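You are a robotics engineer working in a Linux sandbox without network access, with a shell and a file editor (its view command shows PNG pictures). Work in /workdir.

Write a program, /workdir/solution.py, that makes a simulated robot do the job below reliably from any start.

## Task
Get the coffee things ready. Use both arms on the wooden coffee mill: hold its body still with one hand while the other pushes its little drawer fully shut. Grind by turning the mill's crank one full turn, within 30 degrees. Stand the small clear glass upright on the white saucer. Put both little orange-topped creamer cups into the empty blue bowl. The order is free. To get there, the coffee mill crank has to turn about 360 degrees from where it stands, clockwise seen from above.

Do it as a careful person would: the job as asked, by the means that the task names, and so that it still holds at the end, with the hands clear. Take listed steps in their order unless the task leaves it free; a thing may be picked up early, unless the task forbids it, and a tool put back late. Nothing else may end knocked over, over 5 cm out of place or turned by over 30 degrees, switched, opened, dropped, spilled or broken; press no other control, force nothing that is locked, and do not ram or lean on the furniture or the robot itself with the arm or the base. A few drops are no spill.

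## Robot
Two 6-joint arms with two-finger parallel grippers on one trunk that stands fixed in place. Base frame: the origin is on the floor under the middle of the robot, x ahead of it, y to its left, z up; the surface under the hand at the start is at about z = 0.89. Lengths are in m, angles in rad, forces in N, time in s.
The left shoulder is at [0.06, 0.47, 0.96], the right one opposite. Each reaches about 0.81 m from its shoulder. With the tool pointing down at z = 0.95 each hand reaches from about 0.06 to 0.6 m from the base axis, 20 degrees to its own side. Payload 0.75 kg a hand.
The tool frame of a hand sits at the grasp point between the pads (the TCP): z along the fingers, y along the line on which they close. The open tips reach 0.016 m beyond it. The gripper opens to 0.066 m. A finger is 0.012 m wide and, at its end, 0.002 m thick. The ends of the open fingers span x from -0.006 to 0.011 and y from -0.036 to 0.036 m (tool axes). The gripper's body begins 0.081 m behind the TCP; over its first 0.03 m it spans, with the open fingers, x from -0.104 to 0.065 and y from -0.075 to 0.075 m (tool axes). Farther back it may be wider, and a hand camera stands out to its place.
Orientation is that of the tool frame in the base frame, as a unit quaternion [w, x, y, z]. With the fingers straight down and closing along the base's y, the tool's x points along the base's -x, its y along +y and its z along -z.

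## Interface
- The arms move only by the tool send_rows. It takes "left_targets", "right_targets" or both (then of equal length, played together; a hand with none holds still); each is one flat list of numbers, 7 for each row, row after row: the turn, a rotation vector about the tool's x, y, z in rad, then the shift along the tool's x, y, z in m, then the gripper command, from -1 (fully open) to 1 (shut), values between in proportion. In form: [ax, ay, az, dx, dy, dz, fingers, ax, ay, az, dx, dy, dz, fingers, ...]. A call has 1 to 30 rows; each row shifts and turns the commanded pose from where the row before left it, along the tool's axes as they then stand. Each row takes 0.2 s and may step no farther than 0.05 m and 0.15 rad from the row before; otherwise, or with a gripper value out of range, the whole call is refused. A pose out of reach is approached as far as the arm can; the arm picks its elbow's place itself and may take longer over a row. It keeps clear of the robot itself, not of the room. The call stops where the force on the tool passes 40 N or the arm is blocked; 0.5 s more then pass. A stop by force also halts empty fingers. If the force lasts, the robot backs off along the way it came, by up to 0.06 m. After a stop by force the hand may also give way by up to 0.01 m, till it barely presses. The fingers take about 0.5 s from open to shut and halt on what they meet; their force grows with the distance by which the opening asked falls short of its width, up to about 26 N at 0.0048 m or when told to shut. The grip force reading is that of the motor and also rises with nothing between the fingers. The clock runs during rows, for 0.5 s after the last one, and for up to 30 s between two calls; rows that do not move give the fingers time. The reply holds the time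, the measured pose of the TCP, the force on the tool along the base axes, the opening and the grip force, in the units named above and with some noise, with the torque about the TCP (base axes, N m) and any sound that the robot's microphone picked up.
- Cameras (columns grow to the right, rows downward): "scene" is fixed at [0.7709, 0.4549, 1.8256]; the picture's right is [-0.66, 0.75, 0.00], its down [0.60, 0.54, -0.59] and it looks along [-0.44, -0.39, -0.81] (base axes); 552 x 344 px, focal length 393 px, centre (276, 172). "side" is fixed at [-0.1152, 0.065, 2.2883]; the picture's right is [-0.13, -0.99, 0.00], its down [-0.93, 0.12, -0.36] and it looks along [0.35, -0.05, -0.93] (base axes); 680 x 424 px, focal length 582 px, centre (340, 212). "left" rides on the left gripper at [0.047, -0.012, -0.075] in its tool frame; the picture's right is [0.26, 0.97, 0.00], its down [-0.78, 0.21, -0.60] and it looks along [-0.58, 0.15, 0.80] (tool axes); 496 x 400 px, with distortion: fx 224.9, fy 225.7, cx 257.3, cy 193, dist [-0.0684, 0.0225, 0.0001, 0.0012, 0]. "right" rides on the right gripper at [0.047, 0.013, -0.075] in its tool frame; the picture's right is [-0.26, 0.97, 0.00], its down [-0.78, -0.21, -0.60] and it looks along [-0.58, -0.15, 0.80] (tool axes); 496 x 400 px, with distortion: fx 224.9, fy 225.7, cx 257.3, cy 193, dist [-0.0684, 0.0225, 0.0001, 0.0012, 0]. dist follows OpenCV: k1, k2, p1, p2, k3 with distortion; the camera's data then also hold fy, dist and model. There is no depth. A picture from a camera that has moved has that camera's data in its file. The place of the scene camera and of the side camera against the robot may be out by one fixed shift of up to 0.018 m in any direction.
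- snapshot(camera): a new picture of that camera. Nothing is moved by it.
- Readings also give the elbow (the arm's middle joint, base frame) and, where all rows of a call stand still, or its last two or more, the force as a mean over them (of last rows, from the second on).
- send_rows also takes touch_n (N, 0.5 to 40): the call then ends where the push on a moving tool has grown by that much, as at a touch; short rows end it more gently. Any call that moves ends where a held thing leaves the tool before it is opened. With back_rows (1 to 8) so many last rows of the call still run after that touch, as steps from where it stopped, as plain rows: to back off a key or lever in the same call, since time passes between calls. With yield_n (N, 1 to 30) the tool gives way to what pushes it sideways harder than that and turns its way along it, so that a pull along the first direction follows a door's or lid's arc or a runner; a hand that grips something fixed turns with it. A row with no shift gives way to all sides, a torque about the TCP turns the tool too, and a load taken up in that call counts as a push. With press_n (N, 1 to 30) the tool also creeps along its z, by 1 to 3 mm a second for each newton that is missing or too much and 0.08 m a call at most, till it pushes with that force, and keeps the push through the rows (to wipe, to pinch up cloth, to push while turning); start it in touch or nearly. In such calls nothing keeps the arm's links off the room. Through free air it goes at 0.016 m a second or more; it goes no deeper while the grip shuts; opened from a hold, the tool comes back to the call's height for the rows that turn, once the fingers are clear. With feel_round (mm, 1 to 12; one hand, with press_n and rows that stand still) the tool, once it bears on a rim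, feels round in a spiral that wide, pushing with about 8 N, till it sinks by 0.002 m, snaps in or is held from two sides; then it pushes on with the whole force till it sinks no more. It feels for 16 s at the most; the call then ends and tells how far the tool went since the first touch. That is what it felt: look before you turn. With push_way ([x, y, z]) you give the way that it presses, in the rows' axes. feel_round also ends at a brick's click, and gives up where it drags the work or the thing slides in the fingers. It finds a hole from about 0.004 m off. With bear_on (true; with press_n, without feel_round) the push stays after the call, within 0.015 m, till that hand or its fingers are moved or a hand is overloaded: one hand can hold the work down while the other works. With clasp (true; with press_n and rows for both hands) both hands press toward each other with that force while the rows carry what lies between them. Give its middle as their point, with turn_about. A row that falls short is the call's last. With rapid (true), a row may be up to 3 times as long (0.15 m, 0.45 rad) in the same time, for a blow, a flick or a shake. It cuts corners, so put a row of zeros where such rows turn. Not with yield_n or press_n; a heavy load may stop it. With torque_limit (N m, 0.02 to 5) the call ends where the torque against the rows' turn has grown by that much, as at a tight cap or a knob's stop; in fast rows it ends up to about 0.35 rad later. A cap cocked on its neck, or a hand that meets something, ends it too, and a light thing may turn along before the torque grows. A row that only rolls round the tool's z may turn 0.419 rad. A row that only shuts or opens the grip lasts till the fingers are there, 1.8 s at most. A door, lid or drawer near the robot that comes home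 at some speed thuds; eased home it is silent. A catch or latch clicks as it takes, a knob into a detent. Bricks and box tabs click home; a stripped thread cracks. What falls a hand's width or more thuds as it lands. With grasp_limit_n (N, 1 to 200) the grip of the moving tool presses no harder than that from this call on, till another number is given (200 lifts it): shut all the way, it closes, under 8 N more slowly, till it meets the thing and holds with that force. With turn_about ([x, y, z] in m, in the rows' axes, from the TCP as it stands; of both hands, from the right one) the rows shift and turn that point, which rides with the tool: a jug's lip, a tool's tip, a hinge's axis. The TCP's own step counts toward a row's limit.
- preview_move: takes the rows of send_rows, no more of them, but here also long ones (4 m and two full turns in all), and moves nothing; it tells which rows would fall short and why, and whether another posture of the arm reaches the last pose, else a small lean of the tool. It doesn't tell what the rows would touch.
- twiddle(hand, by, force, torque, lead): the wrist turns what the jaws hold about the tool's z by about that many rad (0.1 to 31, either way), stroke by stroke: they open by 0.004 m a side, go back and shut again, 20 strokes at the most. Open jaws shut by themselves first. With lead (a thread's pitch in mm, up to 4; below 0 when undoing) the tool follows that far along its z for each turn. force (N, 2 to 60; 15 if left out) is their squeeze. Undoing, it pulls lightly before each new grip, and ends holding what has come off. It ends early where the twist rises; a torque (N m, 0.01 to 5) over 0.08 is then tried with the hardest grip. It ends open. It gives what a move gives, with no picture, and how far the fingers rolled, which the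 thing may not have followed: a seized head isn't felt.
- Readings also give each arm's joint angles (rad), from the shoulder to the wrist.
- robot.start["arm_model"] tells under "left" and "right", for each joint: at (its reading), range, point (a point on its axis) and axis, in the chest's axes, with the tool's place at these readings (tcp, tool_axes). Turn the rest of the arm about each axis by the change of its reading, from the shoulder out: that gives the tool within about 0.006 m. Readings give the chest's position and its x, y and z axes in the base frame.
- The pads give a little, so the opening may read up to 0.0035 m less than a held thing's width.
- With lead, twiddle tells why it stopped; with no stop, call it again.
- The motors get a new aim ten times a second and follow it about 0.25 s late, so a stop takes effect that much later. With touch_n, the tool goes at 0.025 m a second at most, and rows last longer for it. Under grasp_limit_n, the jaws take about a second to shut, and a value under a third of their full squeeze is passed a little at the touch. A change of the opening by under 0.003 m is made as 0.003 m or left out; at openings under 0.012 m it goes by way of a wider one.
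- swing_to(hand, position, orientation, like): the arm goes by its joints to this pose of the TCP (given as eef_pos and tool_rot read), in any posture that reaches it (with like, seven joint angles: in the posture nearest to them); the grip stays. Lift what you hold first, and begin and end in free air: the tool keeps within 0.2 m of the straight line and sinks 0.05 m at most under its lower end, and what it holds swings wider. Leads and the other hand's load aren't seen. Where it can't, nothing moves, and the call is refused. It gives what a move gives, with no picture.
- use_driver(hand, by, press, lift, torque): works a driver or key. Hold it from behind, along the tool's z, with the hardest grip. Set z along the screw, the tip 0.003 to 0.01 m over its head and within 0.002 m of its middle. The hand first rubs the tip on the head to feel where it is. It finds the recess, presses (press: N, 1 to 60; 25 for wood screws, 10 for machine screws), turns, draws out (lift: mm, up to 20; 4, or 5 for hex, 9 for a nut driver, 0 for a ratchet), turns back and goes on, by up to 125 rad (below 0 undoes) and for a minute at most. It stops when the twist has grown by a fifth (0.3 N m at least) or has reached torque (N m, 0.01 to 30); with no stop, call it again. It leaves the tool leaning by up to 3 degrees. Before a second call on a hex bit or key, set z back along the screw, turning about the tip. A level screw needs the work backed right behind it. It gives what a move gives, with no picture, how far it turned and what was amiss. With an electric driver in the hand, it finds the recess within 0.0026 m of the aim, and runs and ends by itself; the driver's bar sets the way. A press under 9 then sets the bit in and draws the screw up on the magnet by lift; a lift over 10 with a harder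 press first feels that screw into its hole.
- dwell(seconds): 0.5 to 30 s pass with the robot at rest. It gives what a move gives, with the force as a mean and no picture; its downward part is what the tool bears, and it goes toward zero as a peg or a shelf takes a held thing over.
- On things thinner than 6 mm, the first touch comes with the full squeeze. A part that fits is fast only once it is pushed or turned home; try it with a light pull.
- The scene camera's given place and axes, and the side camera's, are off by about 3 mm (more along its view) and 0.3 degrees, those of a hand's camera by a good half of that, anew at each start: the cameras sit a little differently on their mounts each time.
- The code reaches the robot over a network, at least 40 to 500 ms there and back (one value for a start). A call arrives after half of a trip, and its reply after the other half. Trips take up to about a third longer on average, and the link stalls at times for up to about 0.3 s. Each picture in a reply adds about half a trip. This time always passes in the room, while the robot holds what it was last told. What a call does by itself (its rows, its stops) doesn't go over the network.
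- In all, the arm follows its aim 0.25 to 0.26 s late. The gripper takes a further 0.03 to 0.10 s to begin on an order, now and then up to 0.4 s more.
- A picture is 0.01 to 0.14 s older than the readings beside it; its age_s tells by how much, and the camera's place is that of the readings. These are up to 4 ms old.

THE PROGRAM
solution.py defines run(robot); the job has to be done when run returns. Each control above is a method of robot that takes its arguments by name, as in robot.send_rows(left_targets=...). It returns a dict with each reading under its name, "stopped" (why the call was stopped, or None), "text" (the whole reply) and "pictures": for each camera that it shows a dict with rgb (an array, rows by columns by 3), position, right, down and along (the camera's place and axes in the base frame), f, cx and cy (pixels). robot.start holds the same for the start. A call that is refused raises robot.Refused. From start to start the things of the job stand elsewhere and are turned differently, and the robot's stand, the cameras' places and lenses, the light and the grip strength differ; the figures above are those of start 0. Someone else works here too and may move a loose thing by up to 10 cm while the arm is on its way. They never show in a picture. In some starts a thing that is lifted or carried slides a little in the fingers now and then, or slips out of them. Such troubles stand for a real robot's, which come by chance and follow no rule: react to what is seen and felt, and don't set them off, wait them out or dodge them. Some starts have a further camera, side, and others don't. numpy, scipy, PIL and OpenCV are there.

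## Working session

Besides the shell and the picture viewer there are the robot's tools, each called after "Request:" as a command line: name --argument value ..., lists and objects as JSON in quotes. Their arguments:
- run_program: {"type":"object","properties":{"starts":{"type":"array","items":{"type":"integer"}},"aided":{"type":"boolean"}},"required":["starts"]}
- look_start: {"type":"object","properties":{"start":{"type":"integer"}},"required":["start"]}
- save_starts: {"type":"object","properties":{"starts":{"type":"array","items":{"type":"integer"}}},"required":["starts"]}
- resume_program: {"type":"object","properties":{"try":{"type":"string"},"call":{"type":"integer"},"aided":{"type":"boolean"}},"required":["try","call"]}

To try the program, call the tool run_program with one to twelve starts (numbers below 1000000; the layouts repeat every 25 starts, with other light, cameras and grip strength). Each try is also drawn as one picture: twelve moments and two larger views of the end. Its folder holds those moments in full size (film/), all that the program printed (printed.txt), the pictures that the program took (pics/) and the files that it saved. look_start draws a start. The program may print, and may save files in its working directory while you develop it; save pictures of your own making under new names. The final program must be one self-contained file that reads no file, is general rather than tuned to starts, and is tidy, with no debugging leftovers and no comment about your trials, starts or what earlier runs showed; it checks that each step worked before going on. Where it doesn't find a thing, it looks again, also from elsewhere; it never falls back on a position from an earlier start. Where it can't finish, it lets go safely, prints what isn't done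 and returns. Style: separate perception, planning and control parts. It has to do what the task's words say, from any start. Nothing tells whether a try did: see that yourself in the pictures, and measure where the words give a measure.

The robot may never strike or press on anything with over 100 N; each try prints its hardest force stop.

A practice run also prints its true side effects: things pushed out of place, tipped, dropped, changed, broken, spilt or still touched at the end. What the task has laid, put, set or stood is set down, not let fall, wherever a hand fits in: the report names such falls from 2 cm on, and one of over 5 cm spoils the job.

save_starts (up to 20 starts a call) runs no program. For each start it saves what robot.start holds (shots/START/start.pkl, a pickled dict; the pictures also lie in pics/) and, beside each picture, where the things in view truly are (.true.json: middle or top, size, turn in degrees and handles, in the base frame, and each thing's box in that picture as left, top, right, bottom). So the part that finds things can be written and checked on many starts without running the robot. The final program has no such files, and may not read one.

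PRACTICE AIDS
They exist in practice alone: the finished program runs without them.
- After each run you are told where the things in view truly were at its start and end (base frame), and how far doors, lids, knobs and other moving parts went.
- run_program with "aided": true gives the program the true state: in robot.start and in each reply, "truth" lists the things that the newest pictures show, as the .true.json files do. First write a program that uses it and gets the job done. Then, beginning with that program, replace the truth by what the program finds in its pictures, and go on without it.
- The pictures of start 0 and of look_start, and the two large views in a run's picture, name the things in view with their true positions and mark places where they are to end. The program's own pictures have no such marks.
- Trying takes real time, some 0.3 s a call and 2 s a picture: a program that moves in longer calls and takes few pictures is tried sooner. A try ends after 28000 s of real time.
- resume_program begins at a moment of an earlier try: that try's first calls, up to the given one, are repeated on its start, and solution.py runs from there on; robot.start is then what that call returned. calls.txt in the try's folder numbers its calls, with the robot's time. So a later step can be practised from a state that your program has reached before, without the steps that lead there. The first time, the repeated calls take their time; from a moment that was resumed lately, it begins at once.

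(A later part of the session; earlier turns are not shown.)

```bash
cd /workdir && cat src/d_match.py src/e_find.py
```

```text
# ======================================================================================
# Perception: matching shapes to pictures
# ======================================================================================

# Materials that show only by the step at their edge, with the step that counts in full.
FAINT = {"anything": 0.25, "shiny lid": 0.07, "glass": 0.07, "glass floor": 0.06, "glass on white": 0.05}


def drop_between(inner, outer):
    """How far a sharp map falls, or, if it has several channels, how far it changes in any way."""
    return inner - outer if inner.ndim == 2 else np.linalg.norm(inner - outer, axis=2)


def outline_corners(outline, place):
    rotation = turn(UP * place.yaw)
    return [part @ rotation.T + place.foot for part in outline.parts(place)]


def trace(view, parts, spacing):
    """Points round the common outline of convex parts, some pixels apart. Each is given as two
    corners (indices into the stacked parts) and the share of the way from the one to the other."""
    local = (np.vstack(parts) - view.position) @ view.axes
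    depth = np.maximum(local[:, 2], 0.01)
    flat = (local[:, :2] / depth[:, None] * view.focal).astype(np.float32)
    starts = np.cumsum([0] + [len(part) for part in parts])
    hulls = [cv2.convexHull(flat[a:b], returnPoints=False).ravel() + a for a, b in zip(starts, starts[1:])]
    first, second, shares = [], [], []
    for hull in hulls:
        after = np.roll(hull, -1)
        lengths = np.linalg.norm(flat[after] - flat[hull], axis=1)
        ends = np.concatenate([[0], np.cumsum(lengths)])
        steps = np.arange(spacing / 2, ends[-1], spacing)
        edge = np.searchsorted(ends, steps) - 1
        a, b, share = hull[edge], after[edge], (steps - ends[edge]) / lengths[edge]
        spots = flat[a] + (flat[b] - flat[a]) * share[:, None]
        free = np.ones(len(steps), bool)
        for other in hulls:
            if other is not hull:
                way = flat[np.roll(other, -1)] - flat[other]
                outward = way[:, ::-1] * [1, -1] / (np.linalg.norm(way, axis=1)[:, None] + 1e-9)
                free &= ((spots[:, None] - flat[other]) * outward).sum(-1).max(1) > -0.2
        share = share * depth[a] / (share * depth[a] + (1 - share) * depth[b])
        first.append(a[free]), second.append(b[free]), shares.append(share[free])
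    return np.concatenate(first), np.concatenate(second), np.concatenate(shares)[:, None]


def pixels_per_metre(view, point):
    return view.focal[0] / max((point - view.position) @ view.axes[:, 2], 0.03)


def outline_pixels(view, corners, traced, shifts=0.0):
    """Pixels and outward normals of traced points."""
    first, second, share = traced
    way = corners[second] - corners[first]
    points = corners[first] + way * share + shifts
    pixels = view.project(points)
    tangent = view.project(points + way * 0.01) - pixels
    return pixels, tangent[..., ::-1] * [1, -1] / (np.linalg.norm(tangent, axis=-1, keepdims=True) + 1e-9)


def outline_scores(view, outline, place, shifts):
    """For each shift of the place: how well the picture shows the outline (up to 1), and how
    much of it is in sight."""
    parts = outline_corners(outline, place)
    corners = np.vstack(parts)
    scale = pixels_per_metre(view, corners.mean(0))
    traced = trace(view, parts, max(1.5, np.ptp(corners, axis=0).max() * scale / 16))
    if not len(traced[0]):
        return np.zeros(len(shifts)), np.zeros(len(shifts))
    pixels, normals = outline_pixels(view, corners, traced, shifts[:, None])
    step = normals * max(1.5, outline.margin * scale)
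    inner, outer = pixels - step, pixels + step
    in_sight = view.sample(view.clear, inner) * view.sample(view.clear, outer)
    likeness, sharp = view.material(outline.material)
    if outline.material in FAINT:
        in_sight *= view.sample(likeness, inner) * view.sample(likeness, outer)
        drop = drop_between(view.sample(sharp, inner), view.sample(sharp, outer)) / FAINT[outline.material]
        evidence = np.clip(drop, -1, 1)
    else:
        evidence = view.sample(likeness, inner) * (1 - view.sample(likeness, outer))
    seen = in_sight.mean(1)
    return (evidence * in_sight).mean(1) / np.maximum(seen, 0.7), seen


def scan(view, model, place, feet):
    """How well the picture shows the model with its foot at each of these points."""
    scores = np.zeros(len(feet))
    tile = 0.08 if view.tcp is None else 0.025
    tiles = np.unique(np.floor(feet[:, :2] / tile), axis=0, return_inverse=True)[1].ravel()
    for group in np.split(np.argsort(tiles, kind="stable"), np.cumsum(np.bincount(tiles))[:-1]):
        middle = feet[group].mean(0)
        found = [outline_scores(view, outline, replace(place, foot=middle), feet[group] - middle)[0]
                 for outline in model]
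        scores[group] = np.average(found, axis=0, weights=[2] + [1] * (len(found) - 1))
    return scores


def peaks(feet, scores, apart, count):
    """The best points of a scan that lie apart from one another, as (foot, score)."""
    scores, best = scores.copy(), []
    while len(best) < count and scores.max() > 0:
        k = scores.argmax()
        best.append((feet[k], scores[k]))
        scores[np.linalg.norm(feet - feet[k], axis=1) < apart] = 0
    return best


@dataclass(frozen=True)
class Fit:
    """A model fitted to a picture. `skew` is the turn by which the hand really differs from its
    reading, `support` the share of the outline in sight that has an edge, `seen` the share in sight."""
    place: Place
    skew: np.ndarray
    support: float
    seen: float


def find_edges(view, material, pixels, normals, reach):
    """Along each normal: how far out the material's edge lies, and whether there is one."""
    offsets = np.arange(-reach - 0.75, reach + 0.8, 0.25)
    line = pixels[:, None] + offsets[:, None] * normals[:, None]
    likeness, sharp = view.material(material)
    values = view.sample(sharp, line)
    drop = drop_between(values[:, :-6], values[:, 6:])
    in_sight = view.sample(view.clear, line).min(1) > 0.99
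    if material in FAINT:
        ground = view.sample(likeness, line)
        drop *= ground[:, :-6] * ground[:, 6:]
        in_sight &= ground.mean(1) > 0.6
    offsets = offsets[3:-3]
    best = np.argmax(drop * np.exp(-0.5 * (offsets / reach) ** 2), axis=1)
    strong = drop[np.arange(len(best)), best] > 0.2 * FAINT.get(material, 0.25)
    return offsets[best], strong, in_sight


def fit(view, model, place, spread, skew_spread=0.0, reach=0.008):
    """Draws the model's outlines onto the edges of the picture. `spread` tells how far x, y, z,
    yaw, drawer and crank may be from the given place (0: fixed), `reach` how far edges are sought."""
    prior = np.concatenate([place.foot, [place.yaw, place.drawer, place.crank], np.zeros(3)])
    spreads = np.concatenate([spread, np.full(3, skew_spread)])
    free = np.flatnonzero(spreads)
    pivot = view.position if view.tcp is None else view.tcp

    def parts_at(state, outline):
        rotation = turn(state[6:])
        return [(part - pivot) @ rotation + pivot
                for part in outline_corners(outline, Place(state[:3], *state[3:6]))]

    state = prior.copy()
    scale = pixels_per_metre(view, np.vstack(parts_at(state, model[0])).mean(0))
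    widest = float(np.clip(reach * scale, 2, 20))
    blur = max(0.5, 0.0005 * scale)
    support = seen = 0.0
    for search in np.maximum(widest * np.array([1, 1, 0.6, 0.4, 0.25, 0.15, 0.15]), 3 * blur):
        rows, gaps, counts = [], [], np.zeros(2)
        for outline in model:
            parts = parts_at(state, outline)
            traced = trace(view, parts, 2.0 if view.tcp is None else 3.0)
            if not len(traced[0]):
                continue
            pixels, normals = outline_pixels(view, np.vstack(parts), traced)
            gap, strong, in_sight = find_edges(view, outline.material, pixels, normals, search)
            moves = [outline_pixels(view, np.vstack(parts_at(state + 1e-5 * np.eye(9)[k], outline)), traced)[0]
                     - pixels for k in free]
            use = strong & in_sight
            rows.append((np.array(moves) * normals).sum(-1).T[use] / 1e-5)
            gaps.append(gap[use])
            counts += len(use), in_sight.sum()
        if sum(map(len, gaps)) < 8:
            return Fit(place, np.zeros(3), 0.0, 0.0)
        rows, gaps = np.vstack(rows), np.concatenate(gaps)
        step = np.zeros(len(free))
        for _ in range(4):
            # Neighbouring points err alike, so all of them count as some two dozen good ones.
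            weights = 25 / len(gaps) / blur ** 2 / (1 + ((gaps - rows @ step) / max(0.3 * search, blur)) ** 2)
            step = np.linalg.solve(rows.T @ (rows * weights[:, None]) + np.diag(spreads[free] ** -2.0),
                                   rows.T @ (weights * gaps) + (prior - state)[free] / spreads[free] ** 2)
        state[free] += step
        close = np.abs(gaps - rows @ step) < 1.8 * blur
        support, seen = close.sum() / counts[1], counts[1] / counts[0]
    return Fit(Place(state[:3], *state[3:6]), state[6:], float(support), float(seen))


# ======================================================================================
# Perception: finding the things
# ======================================================================================

WORK_XS, WORK_YS = (0.2, 0.86), (-0.6, 0.55)


def square_about(point, half_width, step, rises=(0,)):
    span = (-half_width, half_width + step / 2)
    return np.vstack([table_grid(span, span, step) + (rise - TABLE_Z) * UP + point for rise in rises])


def wood_blobs(view, count):
    """Feet over which the picture shows dark wood, with none round about."""
    feet = table_grid(WORK_XS, WORK_YS, 0.01)
    inside = lathe(((0.045, 0.01), (0.045, 0.07), (0.02, 0.04)), 8)
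    around = lathe(((0.15, 0.04),), 16)
    wood = view.material("wood")[0] * view.clear
    shares = [view.sample(wood, view.project(feet[:, None] + points)).mean(1) for points in (inside, around)]
    return [foot for foot, score in peaks(feet, shares[0] - shares[1], 0.1, count) if score > 0.3]


def match(view, model, place, half_width, step, rises=(0,)):
    """The best shift of a place within a square about it, as (score, place)."""
    feet = square_about(place.foot, half_width, step, rises)
    scores = scan(view, model, place, feet)
    return scores.max(), replace(place, foot=feet[scores.argmax()])


def best(scored):
    return max(scored, key=lambda entry: entry[0])


def mill_matches(view):
    """The mill fitted to the picture with its drawer out of each side in turn, as (score, place)."""
    def attempt(blob, yaw):
        return match(view, MILL, Place(blob - 0.025 * heading(yaw), wrap(yaw), 0.055), 0.05, 0.005)

    trials = [attempt(blob, yaw) + (blob,)
              for blob in wood_blobs(view, 2) for yaw in np.arange(0, 2 * np.pi, np.pi / 12)]
    if not trials:
        return []
    _, rough, blob = best(trials)
    yaw = fit(view, MILL, rough, [0.02, 0.02, 0.01, 0.2, 0.02, 0], reach=0.012).place.yaw
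    fits = [fit(view, MILL, attempt(blob, yaw + k * np.pi / 2)[1], [0.01, 0.01, 0.005, 0.05, 0.005, 0], reach=0.01)
            for k in range(4)]
    return [(found.support * found.seen, found.place) for found in fits]


def find_mill(views):
    """The place of the mill on which the pictures agree best, its crank unknown, or None."""
    matches = [entry for view in views for entry in mill_matches(view)]
    groups = [[(score, other) for score, other in matches
               if level_distance(place.foot, other.foot) < 0.05 and abs(wrap(place.yaw - other.yaw)) < 0.3]
              for _, place in matches]
    group = max(groups, key=lambda entries: sum(score ** 4 for score, _ in entries), default=[(0, None)])
    score, place = best(group)
    if score < 0.6:
        return None
    foot = np.average([other.foot for _, other in group], axis=0, weights=[s ** 4 for s, _ in group])
    return replace(place, foot=np.append(foot[:2], TABLE_Z), crank=np.nan)


def find_round(views, kind, count, taken):
    """The likeliest feet of a round thing as (foot, score), best first. `taken` holds
    (point, radius) for the spots where it cannot be."""
    step = 0.005
    feet = table_grid(WORK_XS, WORK_YS, step)
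    maps = np.array([scan(view, kind.model, Place(feet[0]), feet) for view in views], np.float32)
    for point, radius in taken:
        maps[:, np.linalg.norm(feet[:, :2] - point[:2], axis=1) < radius] = 0
    # The cameras disagree by a centimetre or two, so each one's scores are spread that far.
    disc = cv2.getStructuringElement(cv2.MORPH_ELLIPSE, (9, 9))
    columns = len(np.arange(*WORK_YS, step))
    spread = np.array([cv2.dilate(scores.reshape(-1, columns), disc).ravel() for scores in maps])
    found = []
    for foot, score in peaks(feet, (spread.max(0) + spread.mean(0)) / 2, 0.06, count):
        near = np.flatnonzero(np.linalg.norm(feet - foot, axis=1) < 0.03)
        tops = maps[:, near].argmax(1)
        found.append((np.average(feet[near[tops]], axis=0, weights=maps[:, near].max(1) ** 4 + 1e-9), score))
    return found


# ======================================================================================
# Perception: close looks with a hand's camera
# ======================================================================================

SKEW_SPREAD = 0.04
ROUND_SPREAD = (0.03, 0.03, 0.006, 0, 0, 0)


def credible(fitted, least_support, least_seen):
    likely = np.linalg.norm(fitted.skew) < 3.1 * SKEW_SPREAD
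    return likely and fitted.support > least_support and fitted.seen > least_seen


def locate(view, kind, near, half_width, least_seen=0.5):
    """The feet of the things of this kind within a square about a point, the clearest first."""
    feet = square_about(near, half_width, min(0.004, half_width / 10))
    tops = peaks(feet, scan(view, kind.model, Place(near), feet), 1.4 * kind.radius, kind.count + 1)
    fits = [fit(view, kind.model, Place(foot), ROUND_SPREAD, SKEW_SPREAD) for foot, score in tops if score > 0.6 * least_seen]
    return [fitted.place.foot for fitted in fits if credible(fitted, kind.support, least_seen)][:kind.count]


def fit_about(view, model, guesses, spread, least_support, least_seen=0.5, skew_spread=SKEW_SPREAD):
    """The place of a thing that is within two or three centimetres of one of these places, or None.
    Other things may line up with it, so a fit counts for less the farther off it ends."""
    rated = [(least_support - 0.1, None)]
    for guess in guesses:
        feet = square_about(guess.foot, 0.027, 0.003, np.linspace(-0.021, 0.021, 7))
        for foot, _ in [(guess.foot, 0)] + peaks(feet, scan(view, model, guess, feet), 0.012, 6):
            fitted = fit(view, model, replace(guess, foot=foot), spread, skew_spread)
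            surprise = np.sum(((fitted.place.foot - guess.foot) / 0.02) ** 2) + np.sum((fitted.skew / SKEW_SPREAD) ** 2) / 2
            if credible(fitted, least_support, least_seen):
                rated.append((fitted.support - 0.03 * surprise, fitted.place))
    return best(rated)[1]


def locate_ahead(view, kind, near):
    """The foot of a thing that is expected right before the fingers, or None."""
    found = fit_about(view, kind.model, [Place(near)], ROUND_SPREAD, kind.support)
    return found and found.foot


def locate_in_bowl(view, near):
    """Where the cups are from the middle of the bowl, as (how well the picture shows into the bowl,
    offsets). Whatever in it is of a cup's size and isn't blue is a cup."""
    rim = fit(view, BOWL.model, match(view, BOWL.model, Place(near), 0.04, 0.004)[1], [0.02, 0.02, 0.01, 0, 0, 0])
    bowl = rim.place.foot
    feet = square_about(bowl + 0.01 * UP, 0.045, 0.002)
    feet = feet[np.linalg.norm(feet[:, :2] - bowl[:2], axis=1) < 0.045]
    lids = view.project(feet[:, None] + lathe([(radius, CUP_HEIGHT) for radius in (0.008, 0.017, 0.024)], 12))
    opening = view.covered(bowl + lathe(((BOWL_RADIUS - 0.006, BOWL_HEIGHT),)), 0)
    likeness = view.material("cup on blue")[0] * opening * view.clear
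    offsets = []
    for _ in range(CUP.count):
        shares = view.sample(likeness, lids).mean(1)
        if shares.max() > 0.4:
            offsets.append(feet[shares.argmax()] - bowl)
            likeness *= 1 - view.covered(CUP.hull(bowl + offsets[-1]), 1)
    sight = view.position - bowl
    return (rim.support > 0.6) * rim.seen ** 4 * sight[2] / np.linalg.norm(sight), offsets


def locate_mill(view, near, drawers):
    """The mill within 0.12 m of a place, with its drawer out by about one of the given lengths, or None."""
    def rough(drawer):
        _, place = match(view, MILL, replace(near, drawer=drawer), 0.12, 0.007)
        return best(match(view, MILL, replace(place, yaw=near.yaw + swing), 0.012, 0.004)
                    for swing in np.radians([-16, -8, 0, 8, 16]))[1]

    spread = (0.03, 0.03, 0.008, 0.1, 0.01 if len(drawers) > 1 else 0, 0)
    found = fit_about(view, MILL, map(rough, drawers), spread, 0.68)
    return found and replace(found, crank=near.crank + found.yaw - near.yaw)


def locate_mill_ahead(view, model, mill):
    """The mill that is expected right before the fingers, or None."""
    return fit_about(view, model, [mill], (0.03, 0.03, 0.008, 0.05, 0, 0), 0.55, least_seen=0.3)


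def locate_crank(view, mill):
    """The mill with its crank where the picture shows it, or None."""
    score, rough = best(match(view, KNOB, replace(mill, crank=crank), 0.012, 0.003)
                        for crank in np.radians(np.arange(0, 360, 8)))
    found = fit(view, KNOB, rough, [0.015, 0.015, 0.005, 0, 0, 0])
    return with_knob(mill, found.place.knob()) if score > 0.55 and found.support > 0.6 and found.seen > 0.7 else None


def locate_knob(view, mill):
    """The middle of the crank's knob, from close by, or None."""
    found = fit_about(view, KNOB, [mill], (0.015, 0.015, 0.015, 0, 0, 0), 0.55, skew_spread=0)
    return found and found.knob()


def with_knob(mill, knob):
    """The mill with its crank pointing at the knob."""
    return replace(mill, crank=np.arctan2(knob[1] - mill.foot[1], knob[0] - mill.foot[0]))
```

```bash
cd /workdir && cat src/f_plan.py src/g_moves.py
```

```text
# ======================================================================================
# Planning: poses, reach and room
# ======================================================================================

FULL_OPENING = 0.066
FINGERTIPS = 0.016
ROOM = 0.025  # the gap that plans try to keep between the arm and the things


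@dataclass(frozen=True)
class Pose:
    """A pose of the TCP. The fingers close along a level line and point `tilt` away from
    straight down, toward the heading `yaw`."""
    position: np.ndarray
    yaw: float
    tilt: float

    @cached_property
    def axes(self):
        level, down = np.sin(self.tilt), np.cos(self.tilt)
        ahead = heading(self.yaw)
        return np.column_stack([-down * ahead - level * UP, heading(self.yaw + np.pi / 2), level * ahead - down * UP])

    def points(self, local):
        return local @ self.axes.T + self.position

    def shifted(self, shift):
        return replace(self, position=self.position + shift)

    def backed(self, distance):
        return self.shifted(-distance * self.axes[:, 2])

    def steps_to(self, goal, step, angle):
        """Evenly spaced poses from just after this one up to the goal."""
        way, swing, tip = goal.position - self.position, wrap(goal.yaw - self.yaw), goal.tilt - self.tilt
        count = int(max(np.linalg.norm(way) / step, np.hypot(swing, tip) / angle)) + 1
        return [Pose(self.position + way * share, self.yaw + swing * share, self.tilt + tip * share)
                for share in np.arange(1, count + 1) / count]


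def spaced(low, high, spacing):
    return np.linspace(low, high, int((high - low) / spacing) + 2)


def filled(*spans):
    return block(*(spaced(low, high, 0.014) for low, high in spans))


@lru_cache(maxsize=None)
def hand_points(opening, spacing=0.012):
    """Points all over the hand, in the tool's frame: rail, mount, camera and, this far apart, the fingers."""
    parts = [filled((-0.022, 0.022), (-0.075, 0.075), (-0.111, -0.08)),
             filled((-0.104, -0.03), (-0.028, 0.028), (-0.12, -0.078)),
             filled((0.03, 0.065), (-0.024, 0.024), (-0.1, -0.083)),
             filled((0.04, 0.057), (-0.024, 0.024), (-0.075, -0.068))]
    for z in spaced(-0.075, FINGERTIPS, spacing):
        width = np.interp(z, (-0.066, -0.036, FINGERTIPS), (0.019, 0.016, 0.0065))
        across = opening / 2 + spaced(0, np.interp(z, (-0.036, FINGERTIPS), (0.034, 0.002)), spacing)
        parts.append(block((-width, width), (*across, *-across), (z,)))
    return np.vstack(parts)


@dataclass(frozen=True)
class Solid:
    """An upright obstacle: a rectangle (`half`, turned by `yaw`) grown by a radius that may
    change from its bottom to its top. With no rectangle it is a cylinder or a cone."""
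    foot: np.ndarray
    heights: tuple
    radii: tuple = (0.0, 0.0)
    half: tuple = (0.0, 0.0)
    yaw: float = 0.0

    def distances(self, points):
        local = points - self.foot
        cos, sin = np.cos(self.yaw), np.sin(self.yaw)
        x = np.abs(local[:, 0] * cos + local[:, 1] * sin) - self.half[0]
        y = np.abs(local[:, 1] * cos - local[:, 0] * sin) - self.half[1]
        aside = outside_by(x, y) - np.interp(local[:, 2], self.heights, self.radii)
        return outside_by(aside, np.maximum(self.heights[0] - local[:, 2], local[:, 2] - self.heights[1]))


def outside_by(a, b):
    """The signed distance from a corner, given those from its two faces."""
    return np.hypot(np.maximum(a, 0), np.maximum(b, 0)) + np.minimum(np.maximum(a, b), 0)


@dataclass(frozen=True)
class Basin:
    """The bowl as a hollow obstacle. A hand that reaches into it has to make do with a few
    millimetres of room, so its distances count for more."""
    foot: np.ndarray

    def distances(self, points):
        local = points - self.foot
        radius, height = np.hypot(local[:, 0], local[:, 1]), local[:, 2]
        aside = np.maximum(0.85 * (bowl_width(height) - radius), radius - BOWL_RADIUS)
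        return 8 * outside_by(aside, height - BOWL_HEIGHT)


def bowl_width(height):
    """The radius of the bowl's inside at this height."""
    return np.interp(height, *BOWL_INSIDE.T[::-1])


TABLE = Solid(TABLE_Z * UP, (-0.5, -0.01), half=(3, 3))
CLUTTER = replace(TABLE, heights=(-0.5, 0.135))  # where other things of the kitchen may stand


def pillar(kind, foot):
    return Solid(foot, (-0.1, kind.height), (kind.radius, kind.radius))


def mill_solids(mill):
    """The mill without its crank."""
    front = DRAWER_FRONT + mill.drawer
    return [Solid(mill.foot, (-0.1, MILL_TOP), half=(0.066, 0.066), yaw=mill.yaw),
            Solid(mill.point(front / 2, 0, 0), (-0.1, 0.066), half=(front / 2, 0.048), yaw=mill.yaw),
            Solid(mill.point(front + 0.01, 0, 0), (0.03, 0.052), (0.011, 0.011), (0.005, 0), mill.yaw),
            Solid(mill.foot, (MILL_TOP, 0.146), (0.028, 0.05)),
            Solid(mill.point(POST_X / 2, 0, 0), (0.168, 0.179), (0.005, 0.005), (-POST_X / 2, 0), mill.yaw)]


def crank_solids(mill):
    """The crank's arm and its knob, or all that they sweep while their heading is unknown."""
    if np.isnan(mill.crank):
        return [Solid(mill.foot, (0.18, 0.242), (CRANK_RADIUS + 0.013,) * 2)]
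    middle = (mill.foot + mill.knob()) / 2
    return [Solid(np.append(middle[:2], mill.foot[2]), (0.18, 0.2), (0.007, 0.007), (CRANK_RADIUS / 2, 0), mill.crank),
            Solid(mill.knob(), (-0.03, 0.014), (0.013, 0.013))]


class Arm:
    """The build of one arm: what it reaches, and what it comes near."""

    def __init__(self, start, side):
        model = start["arm_model"][side]
        shoulder, elbow, wrist = np.array(model["point"])[[1, 3, 5]]
        self.shoulder = shoulder + start["chest position"]
        self.upper, self.fore = np.linalg.norm(elbow - shoulder), np.linalg.norm(wrist - elbow)
        self.hand = np.linalg.norm(model["tcp"] - wrist)
        self.longest = self.upper + self.fore - 0.01

    def bearing(self, point):
        return np.arctan2(point[1] - self.shoulder[1], point[0] - self.shoulder[0])

    def to_wrist(self, pose):
        return pose.position - self.hand * pose.axes[:, 2] - self.shoulder

    def wrist_slack(self, pose):
        """By how much the hand may point higher. It has to point lower than the forearm or well to
        its side, for else the wrist passes through straight and winds up against its ends."""
        fore = self.forearm(pose)
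        aside = heading(np.arctan2(fore[1], fore[0]) + np.pi / 2)
        return pose.axes[:, 2] @ np.cross(aside, fore) + 0.6 * abs(pose.axes[:, 2] @ aside) - 0.18

    def within_reach(self, pose):
        """The pose, steeper if the wrist needs that, and drawn toward the shoulder if it lies too far out."""
        for _ in range(4):
            wrist = self.to_wrist(pose)
            level = np.hypot(wrist[0], wrist[1])
            excess = level - np.sqrt(max(self.longest ** 2 - wrist[2] ** 2, 0.01))
            if excess > 0:
                pose = pose.shifted(-excess / level * wrist * [1, 1, 0])
            slack = self.wrist_slack(pose)
            if slack > -0.01:
                break
            pose = replace(pose, tilt=pose.tilt + 0.6 * slack)
        return pose

    def forearm(self, pose):
        """The way from the elbow, which stands up, to the wrist."""
        wrist = self.to_wrist(pose)
        stretch = np.linalg.norm(wrist)
        droop = np.arccos(np.clip((stretch ** 2 + self.fore ** 2 - self.upper ** 2) / (2 * stretch * self.fore), -1, 1))
        slope = np.arcsin(wrist[2] / stretch) - droop
        return np.cos(slope) * heading(np.arctan2(wrist[1], wrist[0])) + np.sin(slope) * UP

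    def elbow(self, pose):
        """The elbow's place, from the shoulder."""
        return self.to_wrist(pose) - self.fore * self.forearm(pose)

    def stretch(self, pose):
        return np.linalg.norm(self.to_wrist(pose))

    def strain(self, pose):
        """How awkward a pose is: near full stretch, cramped, or with a straight wrist."""
        wrist = self.to_wrist(pose)
        stretch, level = np.linalg.norm(wrist), np.hypot(wrist[0], wrist[1])
        bend = np.arccos(np.clip(self.forearm(pose) @ pose.axes[:, 2], -1, 1))
        slack = self.wrist_slack(pose)
        if stretch > self.longest or stretch < 0.17 or level < 0.07 or bend > 1.9 or slack < 0:
            return np.inf
        return (0.8 * ramp(stretch, self.longest - 0.035, self.longest) ** 2 + 0.5 * ramp(level, 0.16, 0.07) ** 2
                + 0.5 * ramp(stretch, 0.23, 0.17) ** 2 + 0.4 * ramp(slack, 0.15, 0.0) ** 2)

    def gaps(self, pose, local_points, solids):
        """For each solid, how near the hand (with its load) and the forearm come to it."""
        wrist = self.shoulder + self.to_wrist(pose)
        links = np.vstack([wrist + np.outer(np.linspace(0, 0.08, 4), pose.axes[:, 2]),
                           wrist - np.outer(np.linspace(0.03, self.fore, 8), self.forearm(pose))])
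        points = np.vstack([links, pose.points(local_points)])
        girth = np.where(np.arange(len(points)) < len(links), 0.035, 0)
        return np.array([(solid.distances(points) - girth).min() for solid in solids])

    def cost(self, poses, opening, solids, spacing=0.012):
        """The cost of passing through these poses; infinite if one is out of reach or collides."""
        strain = max(self.strain(pose) for pose in poses)
        if np.isinf(strain):
            return strain
        points = hand_points(opening, spacing)
        return strain + crowding(np.min([self.gaps(pose, points, solids) for pose in poses], axis=0))


def crowding(gaps):
    return np.inf if gaps.min() < -0.004 else float((np.maximum(1 - gaps / ROOM, 0) ** 2).sum())


def cheapest(options):
    """The best of some (cost, plan) pairs, or (infinity, None)."""
    cost, plan = min(options, key=lambda option: option[0], default=(np.inf, None))
    return cost, plan if np.isfinite(cost) else None


def cheapest_lazily(options, further_cost):
    """Like `cheapest`, with a further cost that is reckoned only for the plans that can still win."""
    least = np.inf, None
    for cost, plan in sorted(options, key=lambda option: option[0]):
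        if cost < least[0]:
            least = cheapest([least, (cost + further_cost(plan), plan)])
    return least


def plan_route(arm, start, goal, local_points, solids):
    """Poses that lead from the start to the goal clear of the solids: straight if there is room,
    else higher up or round by the side."""
    way = goal.position - start.position
    aside = heading(np.arctan2(way[1], way[0]) + np.pi / 2)
    ends = [arm.gaps(pose, local_points, solids) for pose in (start, goal)]
    wanted = np.minimum(ROOM, np.minimum(*ends) - 0.002)

    def rated(corners):
        corners = [start] + [arm.within_reach(pose) for pose in corners] + [goal]
        legs = list(zip(corners, corners[1:]))
        passed = [arm.within_reach(pose) for a, b in legs for pose in a.steps_to(b, 0.025, 0.2)]
        gaps = np.min([arm.gaps(pose, local_points, solids) for pose in passed], axis=0)
        length = sum(np.linalg.norm(b.position - a.position) for a, b in legs)
        return length + 30 * np.maximum(wanted - gaps, 0).sum(), corners[1:]

    straight = rated([])
    if straight[0] <= np.linalg.norm(way) + 1e-6:
        return straight[1]
    options = [straight]
    for rise in (0.0, 0.04, 0.09, 0.16, 0.25):
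        height = max(start.position[2], goal.position[2]) + rise
        if rise and height > TABLE_Z + 0.42:
            break
        first, last = (pose.shifted((height - pose.position[2]) * UP) for pose in (start, goal))
        middle = Pose((first.position + last.position) / 2, start.yaw + wrap(goal.yaw - start.yaw) / 2,
                      (start.tilt + goal.tilt) / 2)
        options += [rated([first, middle.shifted(detour * aside), last]) for detour in (0, -0.06, 0.06, -0.13, 0.13)]
    return cheapest(options)[1]


def degrees(first, last, step):
    return np.radians(np.arange(first, last + 1, step))


def plan_look(arm, point, distance, solids, sight, slant):
    """A pose whose camera has the point this far off in the clear part of its picture, as
    (cost, pose). It looks toward the heading `sight` and by `slant` away from straight down,
    as far as reach and room allow, and stays over whatever else may stand on the table."""
    solids = solids + [CLUTTER]
    inward = np.sign(arm.shoulder[1])
    camera, clear = np.array([0.047, -0.012 * inward, -0.075]), np.array([-0.19, 0.2 * inward, 0.96])

    def rated(yaw, tilt, back):
        axes = Pose(point, yaw, tilt).axes
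        ray = axes @ clear
        pose = Pose(point - axes @ camera - (distance + back) * ray, yaw, tilt)
        swing, lean = wrap(np.arctan2(ray[1], ray[0]) - sight), np.arccos(-ray[2]) - slant
        return swing ** 2 + lean ** 2 + 4 * back, pose

    options = product(arm.bearing(point) + degrees(-90, 90, 10), degrees(-10, 70, 10), (0, 0.03, 0.06, 0.1, 0.15))
    return cheapest_lazily([rated(*option) for option in options],
                           lambda pose: arm.cost([pose, pose.shifted(-0.015 * UP)], FULL_OPENING, solids))
# ======================================================================================
# Planning: carrying the cups and the glass
# ======================================================================================

@dataclass(frozen=True)
class Grip:
    """How a thing is taken: the height of the TCP over its foot, the best tilt, how steeply
    the hand comes in, the force, and the openings that show that the thing is held."""
    height: float
    tilt: float
    descent: float
    force: float
    openings: tuple

    @staticmethod
    def above(pose):
        """Where the hand waits, higher than the thing, before it comes in."""
        return pose.shifted(0.07 * UP - 0.05 * heading(pose.yaw))

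    def short_of(self, pose, distance):
        way = np.cos(self.descent) * heading(pose.yaw) - np.sin(self.descent) * UP
        return pose.shifted(-distance * way)


GRIPS = {CUP: Grip(0.034, np.radians(25), np.radians(55), 8, (0.036, 0.054)),
         GLASS: Grip(0.06, np.radians(45), np.radians(20), 15, (0.044, 0.062))}
CUP_RELEASE_OPENING = 0.056


def plan_grip(arm, grip, foot, tilt, solids, bias=0.0):
    """The best pose with this tilt at which to take a thing or set it down, as (cost, pose)."""
    def rated(swing):
        pose = Pose(foot + grip.height * UP, arm.bearing(foot) + swing, tilt)
        passed = [pose, grip.short_of(pose, 0.055), grip.above(pose), pose.shifted(0.04 * UP)]
        return 0.2 * (swing - 2 * bias) ** 2 + arm.cost(passed, FULL_OPENING, solids), pose

    return cheapest(map(rated, degrees(-90, 90, 15)))


def plan_cup_release(arm, bowl, others, tilt, solids):
    """How to put down a cup that was taken with this tilt, as (cost, poses from the rim down). The
    first cup goes to the far side of the bowl's floor. The second enters between the rim and the
    first, and follows the wall as low as the fingers can go, which pushes the first aside."""
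    solids = [Basin(bowl)] + solids

    def rated(swing, lean, lowest, bend, short):
        yaw = arm.bearing(bowl) + swing

        def foot_at(z):
            by_wall = bowl_width(z - CUP_FOOT_RADIUS * np.sin(lean)) - CUP_FOOT_RADIUS - 0.0025
            out = -min(by_wall, 0.038) if others else min(by_wall, 0.016 - short - 0.4 * (z - lowest))
            return bowl + out * heading(yaw + bend) + z * UP

        to_tcp = GRIPS[CUP].height * (np.cos(lean) * UP - np.sin(lean) * heading(yaw))
        poses = [Pose(foot_at(z) + to_tcp, yaw, tilt + lean) for z in np.linspace(BOWL_HEIGHT, lowest, 4)]
        squeezes = [max(0.052 - level_distance(foot_at(0.006 + CUP_HEIGHT), other), 0) for other in others]
        wish = 0.3 * swing ** 2 + 3 * lean ** 2 + 45 * lowest + 0.3 * min(bend ** 2, 1) + 60 * sum(squeezes) + 150 * short
        return wish + arm.strain(poses[-1]), poses

    def cost(poses):
        drawn_out = poses[-1].backed(0.004).shifted(0.015 * UP)
        return arm.cost([poses[0], poses[-1], drawn_out], CUP_RELEASE_OPENING, solids, 0.004)

    ways = (product(np.arange(0.022, 0.04, 0.003), degrees(-180, 160, 20), [0]) if others else
            product(np.arange(0.01, 0.03, 0.003), [0], (0, 0.005, 0.01, 0.02)))
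    options = product(degrees(-30, 30, 15), degrees(0, 15, 5), ways)
    return cheapest_lazily([rated(swing, lean, *way) for swing, lean, way in options], cost)


def plan_carry(arm, kind, foot, plan_release, solids, bias=0.0):
    """The pose at which to take a thing so that it can be put where it belongs, as (cost, pose).
    `plan_release` gives (cost, pose) for a tilt."""
    grip = GRIPS[kind]
    options = []
    for tilt in degrees(15, 60, 7.5):
        cost, pose = plan_grip(arm, grip, foot, tilt, solids, bias)
        if pose:
            options.append((cost + (tilt - grip.tilt) ** 2, pose))
    return cheapest_lazily(options, lambda pose: plan_release(pose.tilt)[0])


# ======================================================================================
# Planning: the mill
# ======================================================================================

HOLD_HEIGHT, HOLD_OPENING = 0.118, 0.036
PUSH_OPENING = 0.054
KNOB_OPENING, KNOB_SHORT = 0.052, 0.055


def plan_hold(arm, mill, solids, bias=0.0):
    """The pose that holds the mill's body by the post of its frame, as (cost, pose)."""
    def rated(swing, tilt):
        pose = Pose(mill.point(POST_X, 0, HOLD_HEIGHT), mill.yaw + swing, tilt)
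        passed = [pose, pose.backed(0.03), pose.backed(0.07)]
        return 0.5 * (swing - bias) ** 2 + (tilt - np.radians(50)) ** 2 + arm.cost(passed, HOLD_OPENING, solids), pose

    return cheapest(rated(*option) for option in product(degrees(-60, 60, 7.5), degrees(35, 75, 5)))


def push_pose(mill, drawer, swing, tilt):
    """Fingertips on the front of the drawer, on both sides of its knob."""
    return Pose(mill.point(DRAWER_FRONT + drawer + 0.004, 0, 0.04), mill.yaw + np.pi + swing, tilt).backed(FINGERTIPS)


def plan_push(arm, mill, solids):
    """The swing and tilt with which to push the drawer, as (cost, (swing, tilt))."""
    def rated(swing, tilt):
        passed = [push_pose(mill, drawer, swing, tilt) for drawer in (-0.01, mill.drawer / 2, mill.drawer + 0.035)]
        return 2 * swing ** 2 + (tilt - np.radians(45)) ** 2 + arm.cost(passed, PUSH_OPENING, solids), (swing, tilt)

    return cheapest(rated(*option) for option in product(degrees(-15, 15, 7.5), degrees(30, 65, 5)))


@dataclass(frozen=True)
class Stroke:
    """A part of the crank's turn: the hand takes the knob with this yaw and tilt, this far over
    its waist, and turns by `swing` while the crank turns clockwise by `sweep`."""
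    yaw: float
    tilt: float
    rise: float
    sweep: float
    swing: float

    def at(self, mill, share):
        """The pose and the mill after this share of the stroke."""
        turned = replace(mill, crank=mill.crank - share * self.sweep)
        return Pose(turned.knob() + self.rise * UP, self.yaw - share * self.swing, self.tilt).backed(0.003), turned


def plan_stroke(arm, mill, remaining, solids):
    """The next stroke of the crank, as (cost, stroke). The knob rolls between the pads by as much
    as the hand doesn't turn with it, so the hand turns along where its reach allows."""
    solids = solids + mill_solids(mill)

    def rated(middle, tilt, rise, sweep, share):
        swing = share * sweep
        yaw = arm.bearing(replace(mill, crank=mill.crank - sweep / 2).knob()) + middle + swing / 2
        wish = 0.3 * middle ** 2 + 0.3 * tilt ** 2 + 30 * rise + 2 * (sweep - swing) ** 2 + 0.5 * remaining / sweep / 3
        return wish, Stroke(yaw, tilt, rise, sweep, swing)

    def cost(stroke):
        moments = [stroke.at(mill, share) for share in (0, 0.5, 1)]
        stretch = max(arm.stretch(pose) for pose, _ in moments)
        return 1.5 * ramp(stretch, arm.longest - 0.035, arm.longest - 0.01) ** 2 + max(
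            arm.cost([pose, pose.backed(KNOB_SHORT)], KNOB_OPENING, solids + crank_solids(turned)[:1])
            for pose, turned in moments)

    sweeps = {remaining / np.ceil(remaining / most) for most in np.radians([62, 46, 31])}
    options = product(degrees(-30, 30, 15), degrees(30, 80, 5), (0.002, 0.007), sweeps, (1, 0.6, 0.2))
    return cheapest_lazily([rated(*option) for option in options], cost)
```

```bash
cd /workdir && cat src/h_control.py src/i_bench.py
```

```text
# ======================================================================================
# Control: one hand
# ======================================================================================

class Setback(Exception):
    """A step went wrong in a way that calls for another look and another try."""


def required(rated_plan, purpose):
    if rated_plan[1] is None:
        raise Setback(f"there is no reach or no room to {purpose}")
    return rated_plan[1]


class Slack:
    """The soft shoulder and elbow stay behind their commands: by their load, and by their
    friction against the way they last turned. This adds as much to each command."""

    def __init__(self, arm, pose):
        self.arm = arm
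        self.angles = self._angles(pose)
        self.ways = np.zeros(2)

    def _angles(self, pose):
        """How far the upper arm is raised, and the forearm against it."""
        wrist = self.arm.to_wrist(pose)
        out = heading(np.arctan2(wrist[1], wrist[0]))
        upper, fore = (np.arctan2(link[2], link @ out) for link in (self.arm.elbow(pose), self.arm.forearm(pose)))
        return np.array([upper, fore - upper])

    def command(self, pose):
        """The position and axes to ask for, so that the hand comes to this pose next."""
        angles = self._angles(pose)
        self.ways = np.clip(self.ways + (angles - self.angles) / 0.002, -1, 1)
        self.angles = angles
        wrist = self.arm.to_wrist(pose)
        out = np.hypot(wrist[0], wrist[1])
        leads = np.radians([3.5 * out - 0.6, 0] + self.ways * [1.5 * out + 0.3, 0.5])
        axis = heading(np.arctan2(wrist[1], wrist[0]) - np.pi / 2)
        lever = pose.position - self.arm.shoulder
        shift = np.cross(axis, leads[0] * lever + leads[1] * (lever - self.arm.elbow(pose)))
        return pose.position + shift, turn(axis * leads.sum()) @ pose.axes


class Hand:
    """Moves one hand and takes its pictures. `aim` is where it is meant to be, `pose` where it is,
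    `load` the kind of thing that it carries."""

    def __init__(self, robot, side):
        self.robot, self.side = robot, side
        self.arm = Arm(robot.start, side)
        self.fingers = -1.0
        self.load = None
        self.table = None
        self._read(robot.start)
        self._start_afresh()
        self.slack = Slack(self.arm, self.pose)
        self.usual_joints = self.joints

    def _read(self, reply):
        w, *vector = reply[f"{self.side}_tool_rot"]
        self.axes = Rotation.from_quat([*vector, w]).as_matrix()
        yaw = np.arctan2(-self.axes[0, 1], self.axes[1, 1])
        tilt = np.arctan2(self.axes[:, 2] @ heading(yaw), -self.axes[2, 2])
        self.pose = Pose(np.array(reply[f"{self.side}_eef_pos"]), yaw, tilt)
        self.opening = reply[f"{self.side}_gripper_width"]
        self.joints = [float(angle) for angle in reply[f"{self.side}_joint angles"]]

    def _start_afresh(self):
        self.aim, self._commanded = self.pose, (self.pose.position, self.axes)

    def _call(self, control, **arguments):
        try:
            reply = control(**arguments)
        except self.robot.Refused as refusal:
            self._start_afresh()
            raise Setback(f"a move of the {self.side} hand was refused: {refusal}") from None
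        self._read(reply)
        fell_short = "out of reach" in reply["text"] and "short by 0.0 m" not in reply["text"]
        if reply["stopped"] or fell_short:
            self._start_afresh()
        if reply["stopped"]:
            raise Setback(f"the {self.side} hand was stopped: {reply['stopped']}")

    def _send(self, rows, **options):
        targets = [float(number) for row in rows for number in row]
        self._call(self.robot.send_rows, **{f"{self.side}_targets": targets}, **options)

    def _rows_to(self, position, axes):
        start, start_axes = self._commanded
        self._commanded = position, axes
        rotation = Rotation.from_matrix(start_axes.T @ axes).as_rotvec()
        count = int(max(np.linalg.norm(rotation) / 0.145, np.linalg.norm(position - start) / 0.049)) + 1
        return [[*rotation / count, *(position - start) @ start_axes @ turn(rotation * row / count) / count, self.fingers]
                for row in range(count)]

    def follow(self, corners, step=0.035):
        """Goes through these poses, by this step in each row of 0.2 s. Near full stretch the
        joints' friction alone can read as a force stop; there the hand sets out again."""
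        for repeats_left in range(5, -1, -1):
            path = [self.aim]
            for corner in corners:
                path += path[-1].steps_to(corner, step, min(4 * step, 0.12))
            path = [self.arm.within_reach(pose) for pose in path[1:]]
            try:
                return self._play(path)
            except Setback:
                if self.dropped() or not repeats_left or self.arm.stretch(self.pose) < self.arm.longest - 0.05:
                    raise
            corners = path[np.argmin([np.linalg.norm(pose.position - self.pose.position) for pose in path]):]

    def _play(self, path):
        rows = []
        for pose in path:
            self.aim = pose
            rows += self._rows_to(*self.slack.command(pose))
            if len(rows) > 26 or pose is path[-1]:
                self._send(rows)
                rows = []

    def wound_up(self):
        """Whether the wrist has passed through straight, which leaves its joints near their ends."""
        return self.joints[5] < 0

    def unwind(self, goal):
        """Swings to a pose in free air, and into the arm's usual posture."""
        *vector, w = Rotation.from_matrix(goal.axes).as_quat().tolist()
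        self._call(self.robot.swing_to, hand=self.side, position=goal.position.tolist(), orientation=[w, *vector],
                   like=self.usual_joints)
        self._start_afresh()

    def make_up_drift(self, goal):
        """In free air a hand rests far from its aim only if the robot has changed its command."""
        drift, twist = self.pose.position - self.aim.position, self.axes @ self.aim.axes.T
        if np.linalg.norm(drift) > 0.013 or Rotation.from_matrix(twist).magnitude() > 0.05:
            self._commanded = self._commanded[0] + drift, twist @ self._commanded[1]
            self.follow([goal])

    def glide(self, goal, step=0.008):
        """Goes on to the goal, making up for the lag that the hand has now."""
        lag = np.clip(self.aim.position - self.pose.position, -0.012, 0.012)
        self.follow([goal.shifted(lag)], step)

    def settle(self, goal, tolerance=0.002):
        for _ in range(3):
            if np.linalg.norm(goal.position - self.pose.position) < tolerance:
                return
            self.glide(goal)

    def approach(self, line, last, first):
        """Moves along a line, which gives the pose for each distance short of its end: lines up
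        at the first distance and goes on to the last."""
        self.settle(line(first))
        for distance in np.linspace(first, last, int((first - last) / 0.02) + 2)[1:]:
            self.glide(line(distance))

    def press(self, way, farthest, step=0.003):
        """Steps along a way until the hand falls behind its aim. False if it met nothing."""
        lags = [(self.aim.position - self.pose.position) @ way]
        for _ in range(round(farthest / step)):
            self.follow([self.aim.shifted(step * way)], 0.4 * step)
            lags.append((self.aim.position - self.pose.position) @ way)
            if lags[-1] - min(lags) > 0.0037:
                return True
        return False

    def shift(self, *shifts):
        """Moves by each shift in turn from where the hand is, so that it stops pressing first."""
        here = replace(self.aim, position=self.pose.position)
        self.follow([here.shifted(total) for total in np.cumsum(shifts, axis=0)], 0.012)

    def open(self, opening=FULL_OPENING):
        fingers = float(np.clip(1 - 2 * opening / FULL_OPENING, -1, 1))
        self.load = None
        if fingers == self.fingers:
            return
        self.fingers = fingers
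        try:
            self._send([[0] * 6 + [fingers]])
        except Setback:
            self._send([[0] * 6 + [fingers]])

    def let_go(self, opening):
        """Opens, and draws back along the fingers."""
        self.open(opening)
        self.shift(0.005 * UP, -0.06 * self.aim.axes[:, 2])

    def shut(self, force):
        self.fingers = 1.0
        self._send([[0] * 6 + [self.fingers]], grasp_limit_n=force)

    def dropped(self):
        """Whether the fingers have closed further than the thing they carried allows."""
        return self.load is not None and self.opening < GRIPS[self.load].openings[0]

    def load_points(self):
        """The corners of the carried thing in the tool's frame."""
        if self.load is None:
            return np.empty((0, 3))
        return self.load.hull(-GRIPS[self.load].height * UP) @ self.aim.axes

    def points(self):
        return np.vstack([hand_points(round(self.opening, 2)), self.load_points()])

    def view(self):
        """A new picture, without the fingers and what can't be seen through between them."""
        picture = self.robot.snapshot(camera=self.side)["pictures"][self.side]
        hidden = finger_parts(self.opening) + [self.load_points()] * (self.load is CUP)
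        view = View(picture, self.pose.position, [part @ self.axes.T + self.pose.position for part in hidden], self.table)
        self.table = view.table
        return view
# ======================================================================================
# The job: what is known of the table, and looking for more
# ======================================================================================

HOLDERS = {CUP: BOWL, GLASS: SAUCER}


class Scene:
    """Where the things were last seen."""

    def __init__(self):
        self.mill = None
        self.feet = {kind: [] for kind in (BOWL, SAUCER, CUP, GLASS)}

    def note(self, kind, foot):
        """Notes a thing, in place of the nearest of its kind if all of them are known."""
        self.forget(kind, foot, 0.03)
        others = sorted(self.feet[kind], key=lambda known: -level_distance(known, foot))
        self.feet[kind] = [foot] + others[:kind.count - 1]

    def complete(self):
        return self.mill is not None and all(len(feet) == kind.count for kind, feet in self.feet.items())

    def loose(self, kind):
        return [foot for foot in self.feet[kind] if not self.in_holder(kind, foot)]

    def forget(self, kind, point, radius):
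        self.feet[kind] = [foot for foot in self.feet[kind] if level_distance(foot, point) > radius]

    def in_holder(self, kind, foot):
        """Whether a cup at this place is in the bowl, or a glass on the saucer."""
        holder = HOLDERS.get(kind)
        return any(level_distance(foot, middle) < holder.radius for middle in self.feet.get(holder, ()))

    def taken(self, kind):
        """The spots of the table where no further thing of this kind can stand, as (point, radius)."""
        return [(self.mill.foot, 0.06 + kind.radius)] + [
            (foot, 0.8 * (other.radius + kind.radius)) for other, feet in self.feet.items() for foot in feet]

    def solids(self, mill=True, without=()):
        """The obstacles, but for the things that stand at these points."""
        solids = [TABLE] + [pillar(kind, foot) for kind, feet in self.feet.items() for foot in feet
                            if all(level_distance(foot, point) > 0.8 * kind.radius for point in without)]
        if mill and self.mill:
            solids += mill_solids(self.mill) + crank_solids(self.mill)
        return solids


class Bench:
    """The two hands and the scene that they work in. `bias` turns looks and grips a little to one
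    side, so that a further try doesn't meet the same glare or the same hindrance."""

    def __init__(self, robot):
        self.robot = robot
        self.hands = [Hand(robot, side) for side in ("left", "right")]
        self.scene = Scene()
        self.last_view = None
        self.bias = 0.0

    def other(self, hand):
        return self.hands[hand is self.hands[0]]

    def nearer(self, point):
        return min(self.hands, key=lambda hand: level_distance(point, hand.arm.shoulder))

    def choose(self, plan):
        """The hand for which `plan(hand)` gives the cheapest (cost, plan), with that plan."""
        cost, choice = cheapest((cost, (hand, made)) for hand in self.hands for cost, made in [plan(hand)])
        if choice is None:
            raise Setback("neither hand has the reach and the room")
        return choice

    def travel(self, hand, goal, step=0.035):
        hand.follow(plan_route(hand.arm, hand.aim, goal, hand.points(), self.scene.solids()), step)
        hand.make_up_drift(goal)

    def park(self, hand):
        home = Pose(hand.arm.shoulder + [0.24, 0, 0.2], 0.0, 0.1)
        if np.linalg.norm(hand.pose.position - home.position) > 0.05:
            self.travel(hand, home)
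        if hand.wound_up():
            hand.unwind(home)

    def park_both(self):
        for hand in self.hands:
            self.park(hand)

    def look_at(self, point, distance, hand=None, sight=None, slant=0.6):
        """A picture of the point from the given hand, or from the one that has the best view."""
        def plan(one):
            toward = one.arm.bearing(point) + self.bias if sight is None else sight
            cost, pose = plan_look(one.arm, point, distance, self.scene.solids(), toward, slant)
            return cost + level_distance(point, one.arm.shoulder), pose

        hand, pose = (hand, required(plan(hand), "look")) if hand else self.choose(plan)
        self.park(self.other(hand))
        if hand.wound_up():
            self.park(hand)
        self.travel(hand, pose)
        hand.open()
        self.last_view = hand.view()
        return self.last_view

    def fixed_views(self):
        """Pictures from the fixed cameras, with the hands out of the way."""
        self.park_both()
        return [View(self.robot.snapshot(camera=name)["pictures"][name])
                for name in ("scene", "side") if name in self.robot.start["pictures"]]

    def surveys(self):
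        """Ever more pictures of the whole table: first from the fixed cameras, then also from the
        hands, high up."""
        views = self.fixed_views()
        yield views
        for ahead, inward, tilt in ((0.24, 0.17, -0.1), (0.33, 0.3, 0.1)):
            for hand in self.hands:
                across = -np.sign(hand.arm.shoulder[1])
                self.travel(hand, Pose(hand.arm.shoulder + [ahead, across * inward, 0.25], 0.2 * across, tilt))
                views = views + [hand.view()]
                self.park(hand)
            yield views

    def guesses(self, views, kind, count):
        """The likeliest places of further things of a kind."""
        for view, part in product(views, outline_corners(MILL[0], self.scene.mill)):
            view.hide(part, 1)
        found = find_round(views, kind, count + 3, self.scene.taken(kind))
        return [foot for foot, score in found if score > 0.2 and self.in_reach(foot)][:count]

    def survey(self):
        """Finds the mill and the rough places of the other things, as far as they aren't known."""
        for views in self.surveys():
            self.scene.mill = self.scene.mill or find_mill(views)
            if self.scene.mill:
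                for kind, feet in self.scene.feet.items():
                    if len(feet) < kind.count:
                        feet += self.guesses(views, kind, kind.count - len(feet))
                return
        raise Setback("the coffee mill is not to be seen")

    def check(self, kind, point):
        """Looks closely about a point of the table, and notes the things of a kind that stand
        there. Gives the foot of the nearest, or None."""
        point = np.append(point[:2], TABLE_Z)
        view = self.look_at(point + kind.height / 2 * UP, 0.23)
        self.scene.forget(kind, point, 0.03)
        found = [foot for foot in locate(view, kind, point, 0.12) if not self.scene.in_holder(kind, foot)]
        found.sort(key=lambda foot: -level_distance(foot, point))
        for foot in found:
            self.scene.note(kind, foot)
        return found[-1] if found else None

    def places_to_try(self, kind):
        yield from self.scene.loose(kind)
        tried = []
        for views in self.surveys():
            for point in self.guesses(views, kind, 3):
                if all(level_distance(point, other) > 0.05 for other in tried):
                    tried.append(point)
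                    yield point

    def find(self, kind):
        """The foot of a thing that stands on the table. Looks where it was last seen, then
        wherever the pictures of the whole table suggest."""
        for point in self.places_to_try(kind):
            foot = self.check(kind, point)
            if foot is not None and level_distance(foot, point) > 0.04:
                foot = self.check(kind, foot)
            if foot is not None:
                return foot
        raise Setback(f"the {kind.name} is not to be seen")

    def in_reach(self, point):
        arm = self.nearer(point).arm
        return level_distance(point, arm.shoulder) < arm.longest + arm.hand

    def check_mill(self, hand=None):
        """Notes how the mill's body stands. With no hand given, looks across the drawer's way,
        and notes how far that is out as well."""
        mill = self.scene.mill
        middle = mill.point(mill.drawer / 2, 0, 0.06)
        across = min((mill.yaw + 1.75, mill.yaw - 1.75), key=lambda sight: abs(wrap(sight)))
        drawers = [mill.drawer] if hand else np.arange(0, 0.076, 0.015)
        for distance, swing in ((0.3, 0), (0.36, 0.25), (0.36, -0.25)):
            sight = swing + self.bias / 2 + (hand.arm.bearing(middle) if hand else across)
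            found = locate_mill(self.look_at(middle, distance, hand, sight=sight, slant=0.75), mill, drawers)
            if found:
                self.scene.mill = found
                return found
        raise Setback("the coffee mill is not where it was")

    def check_crank(self, hand):
        mill = self.scene.mill
        hub = mill.foot + KNOB_WAIST * UP
        for swing, slant in ((0, 1.1), (0.5, 1.2), (-0.5, 0.9)):
            found = locate_crank(self.look_at(hub, 0.27, hand, sight=hand.arm.bearing(hub) + swing, slant=slant), mill)
            if found:
                self.scene.mill = found
                return found
        raise Setback("the crank's knob is not to be seen")
```

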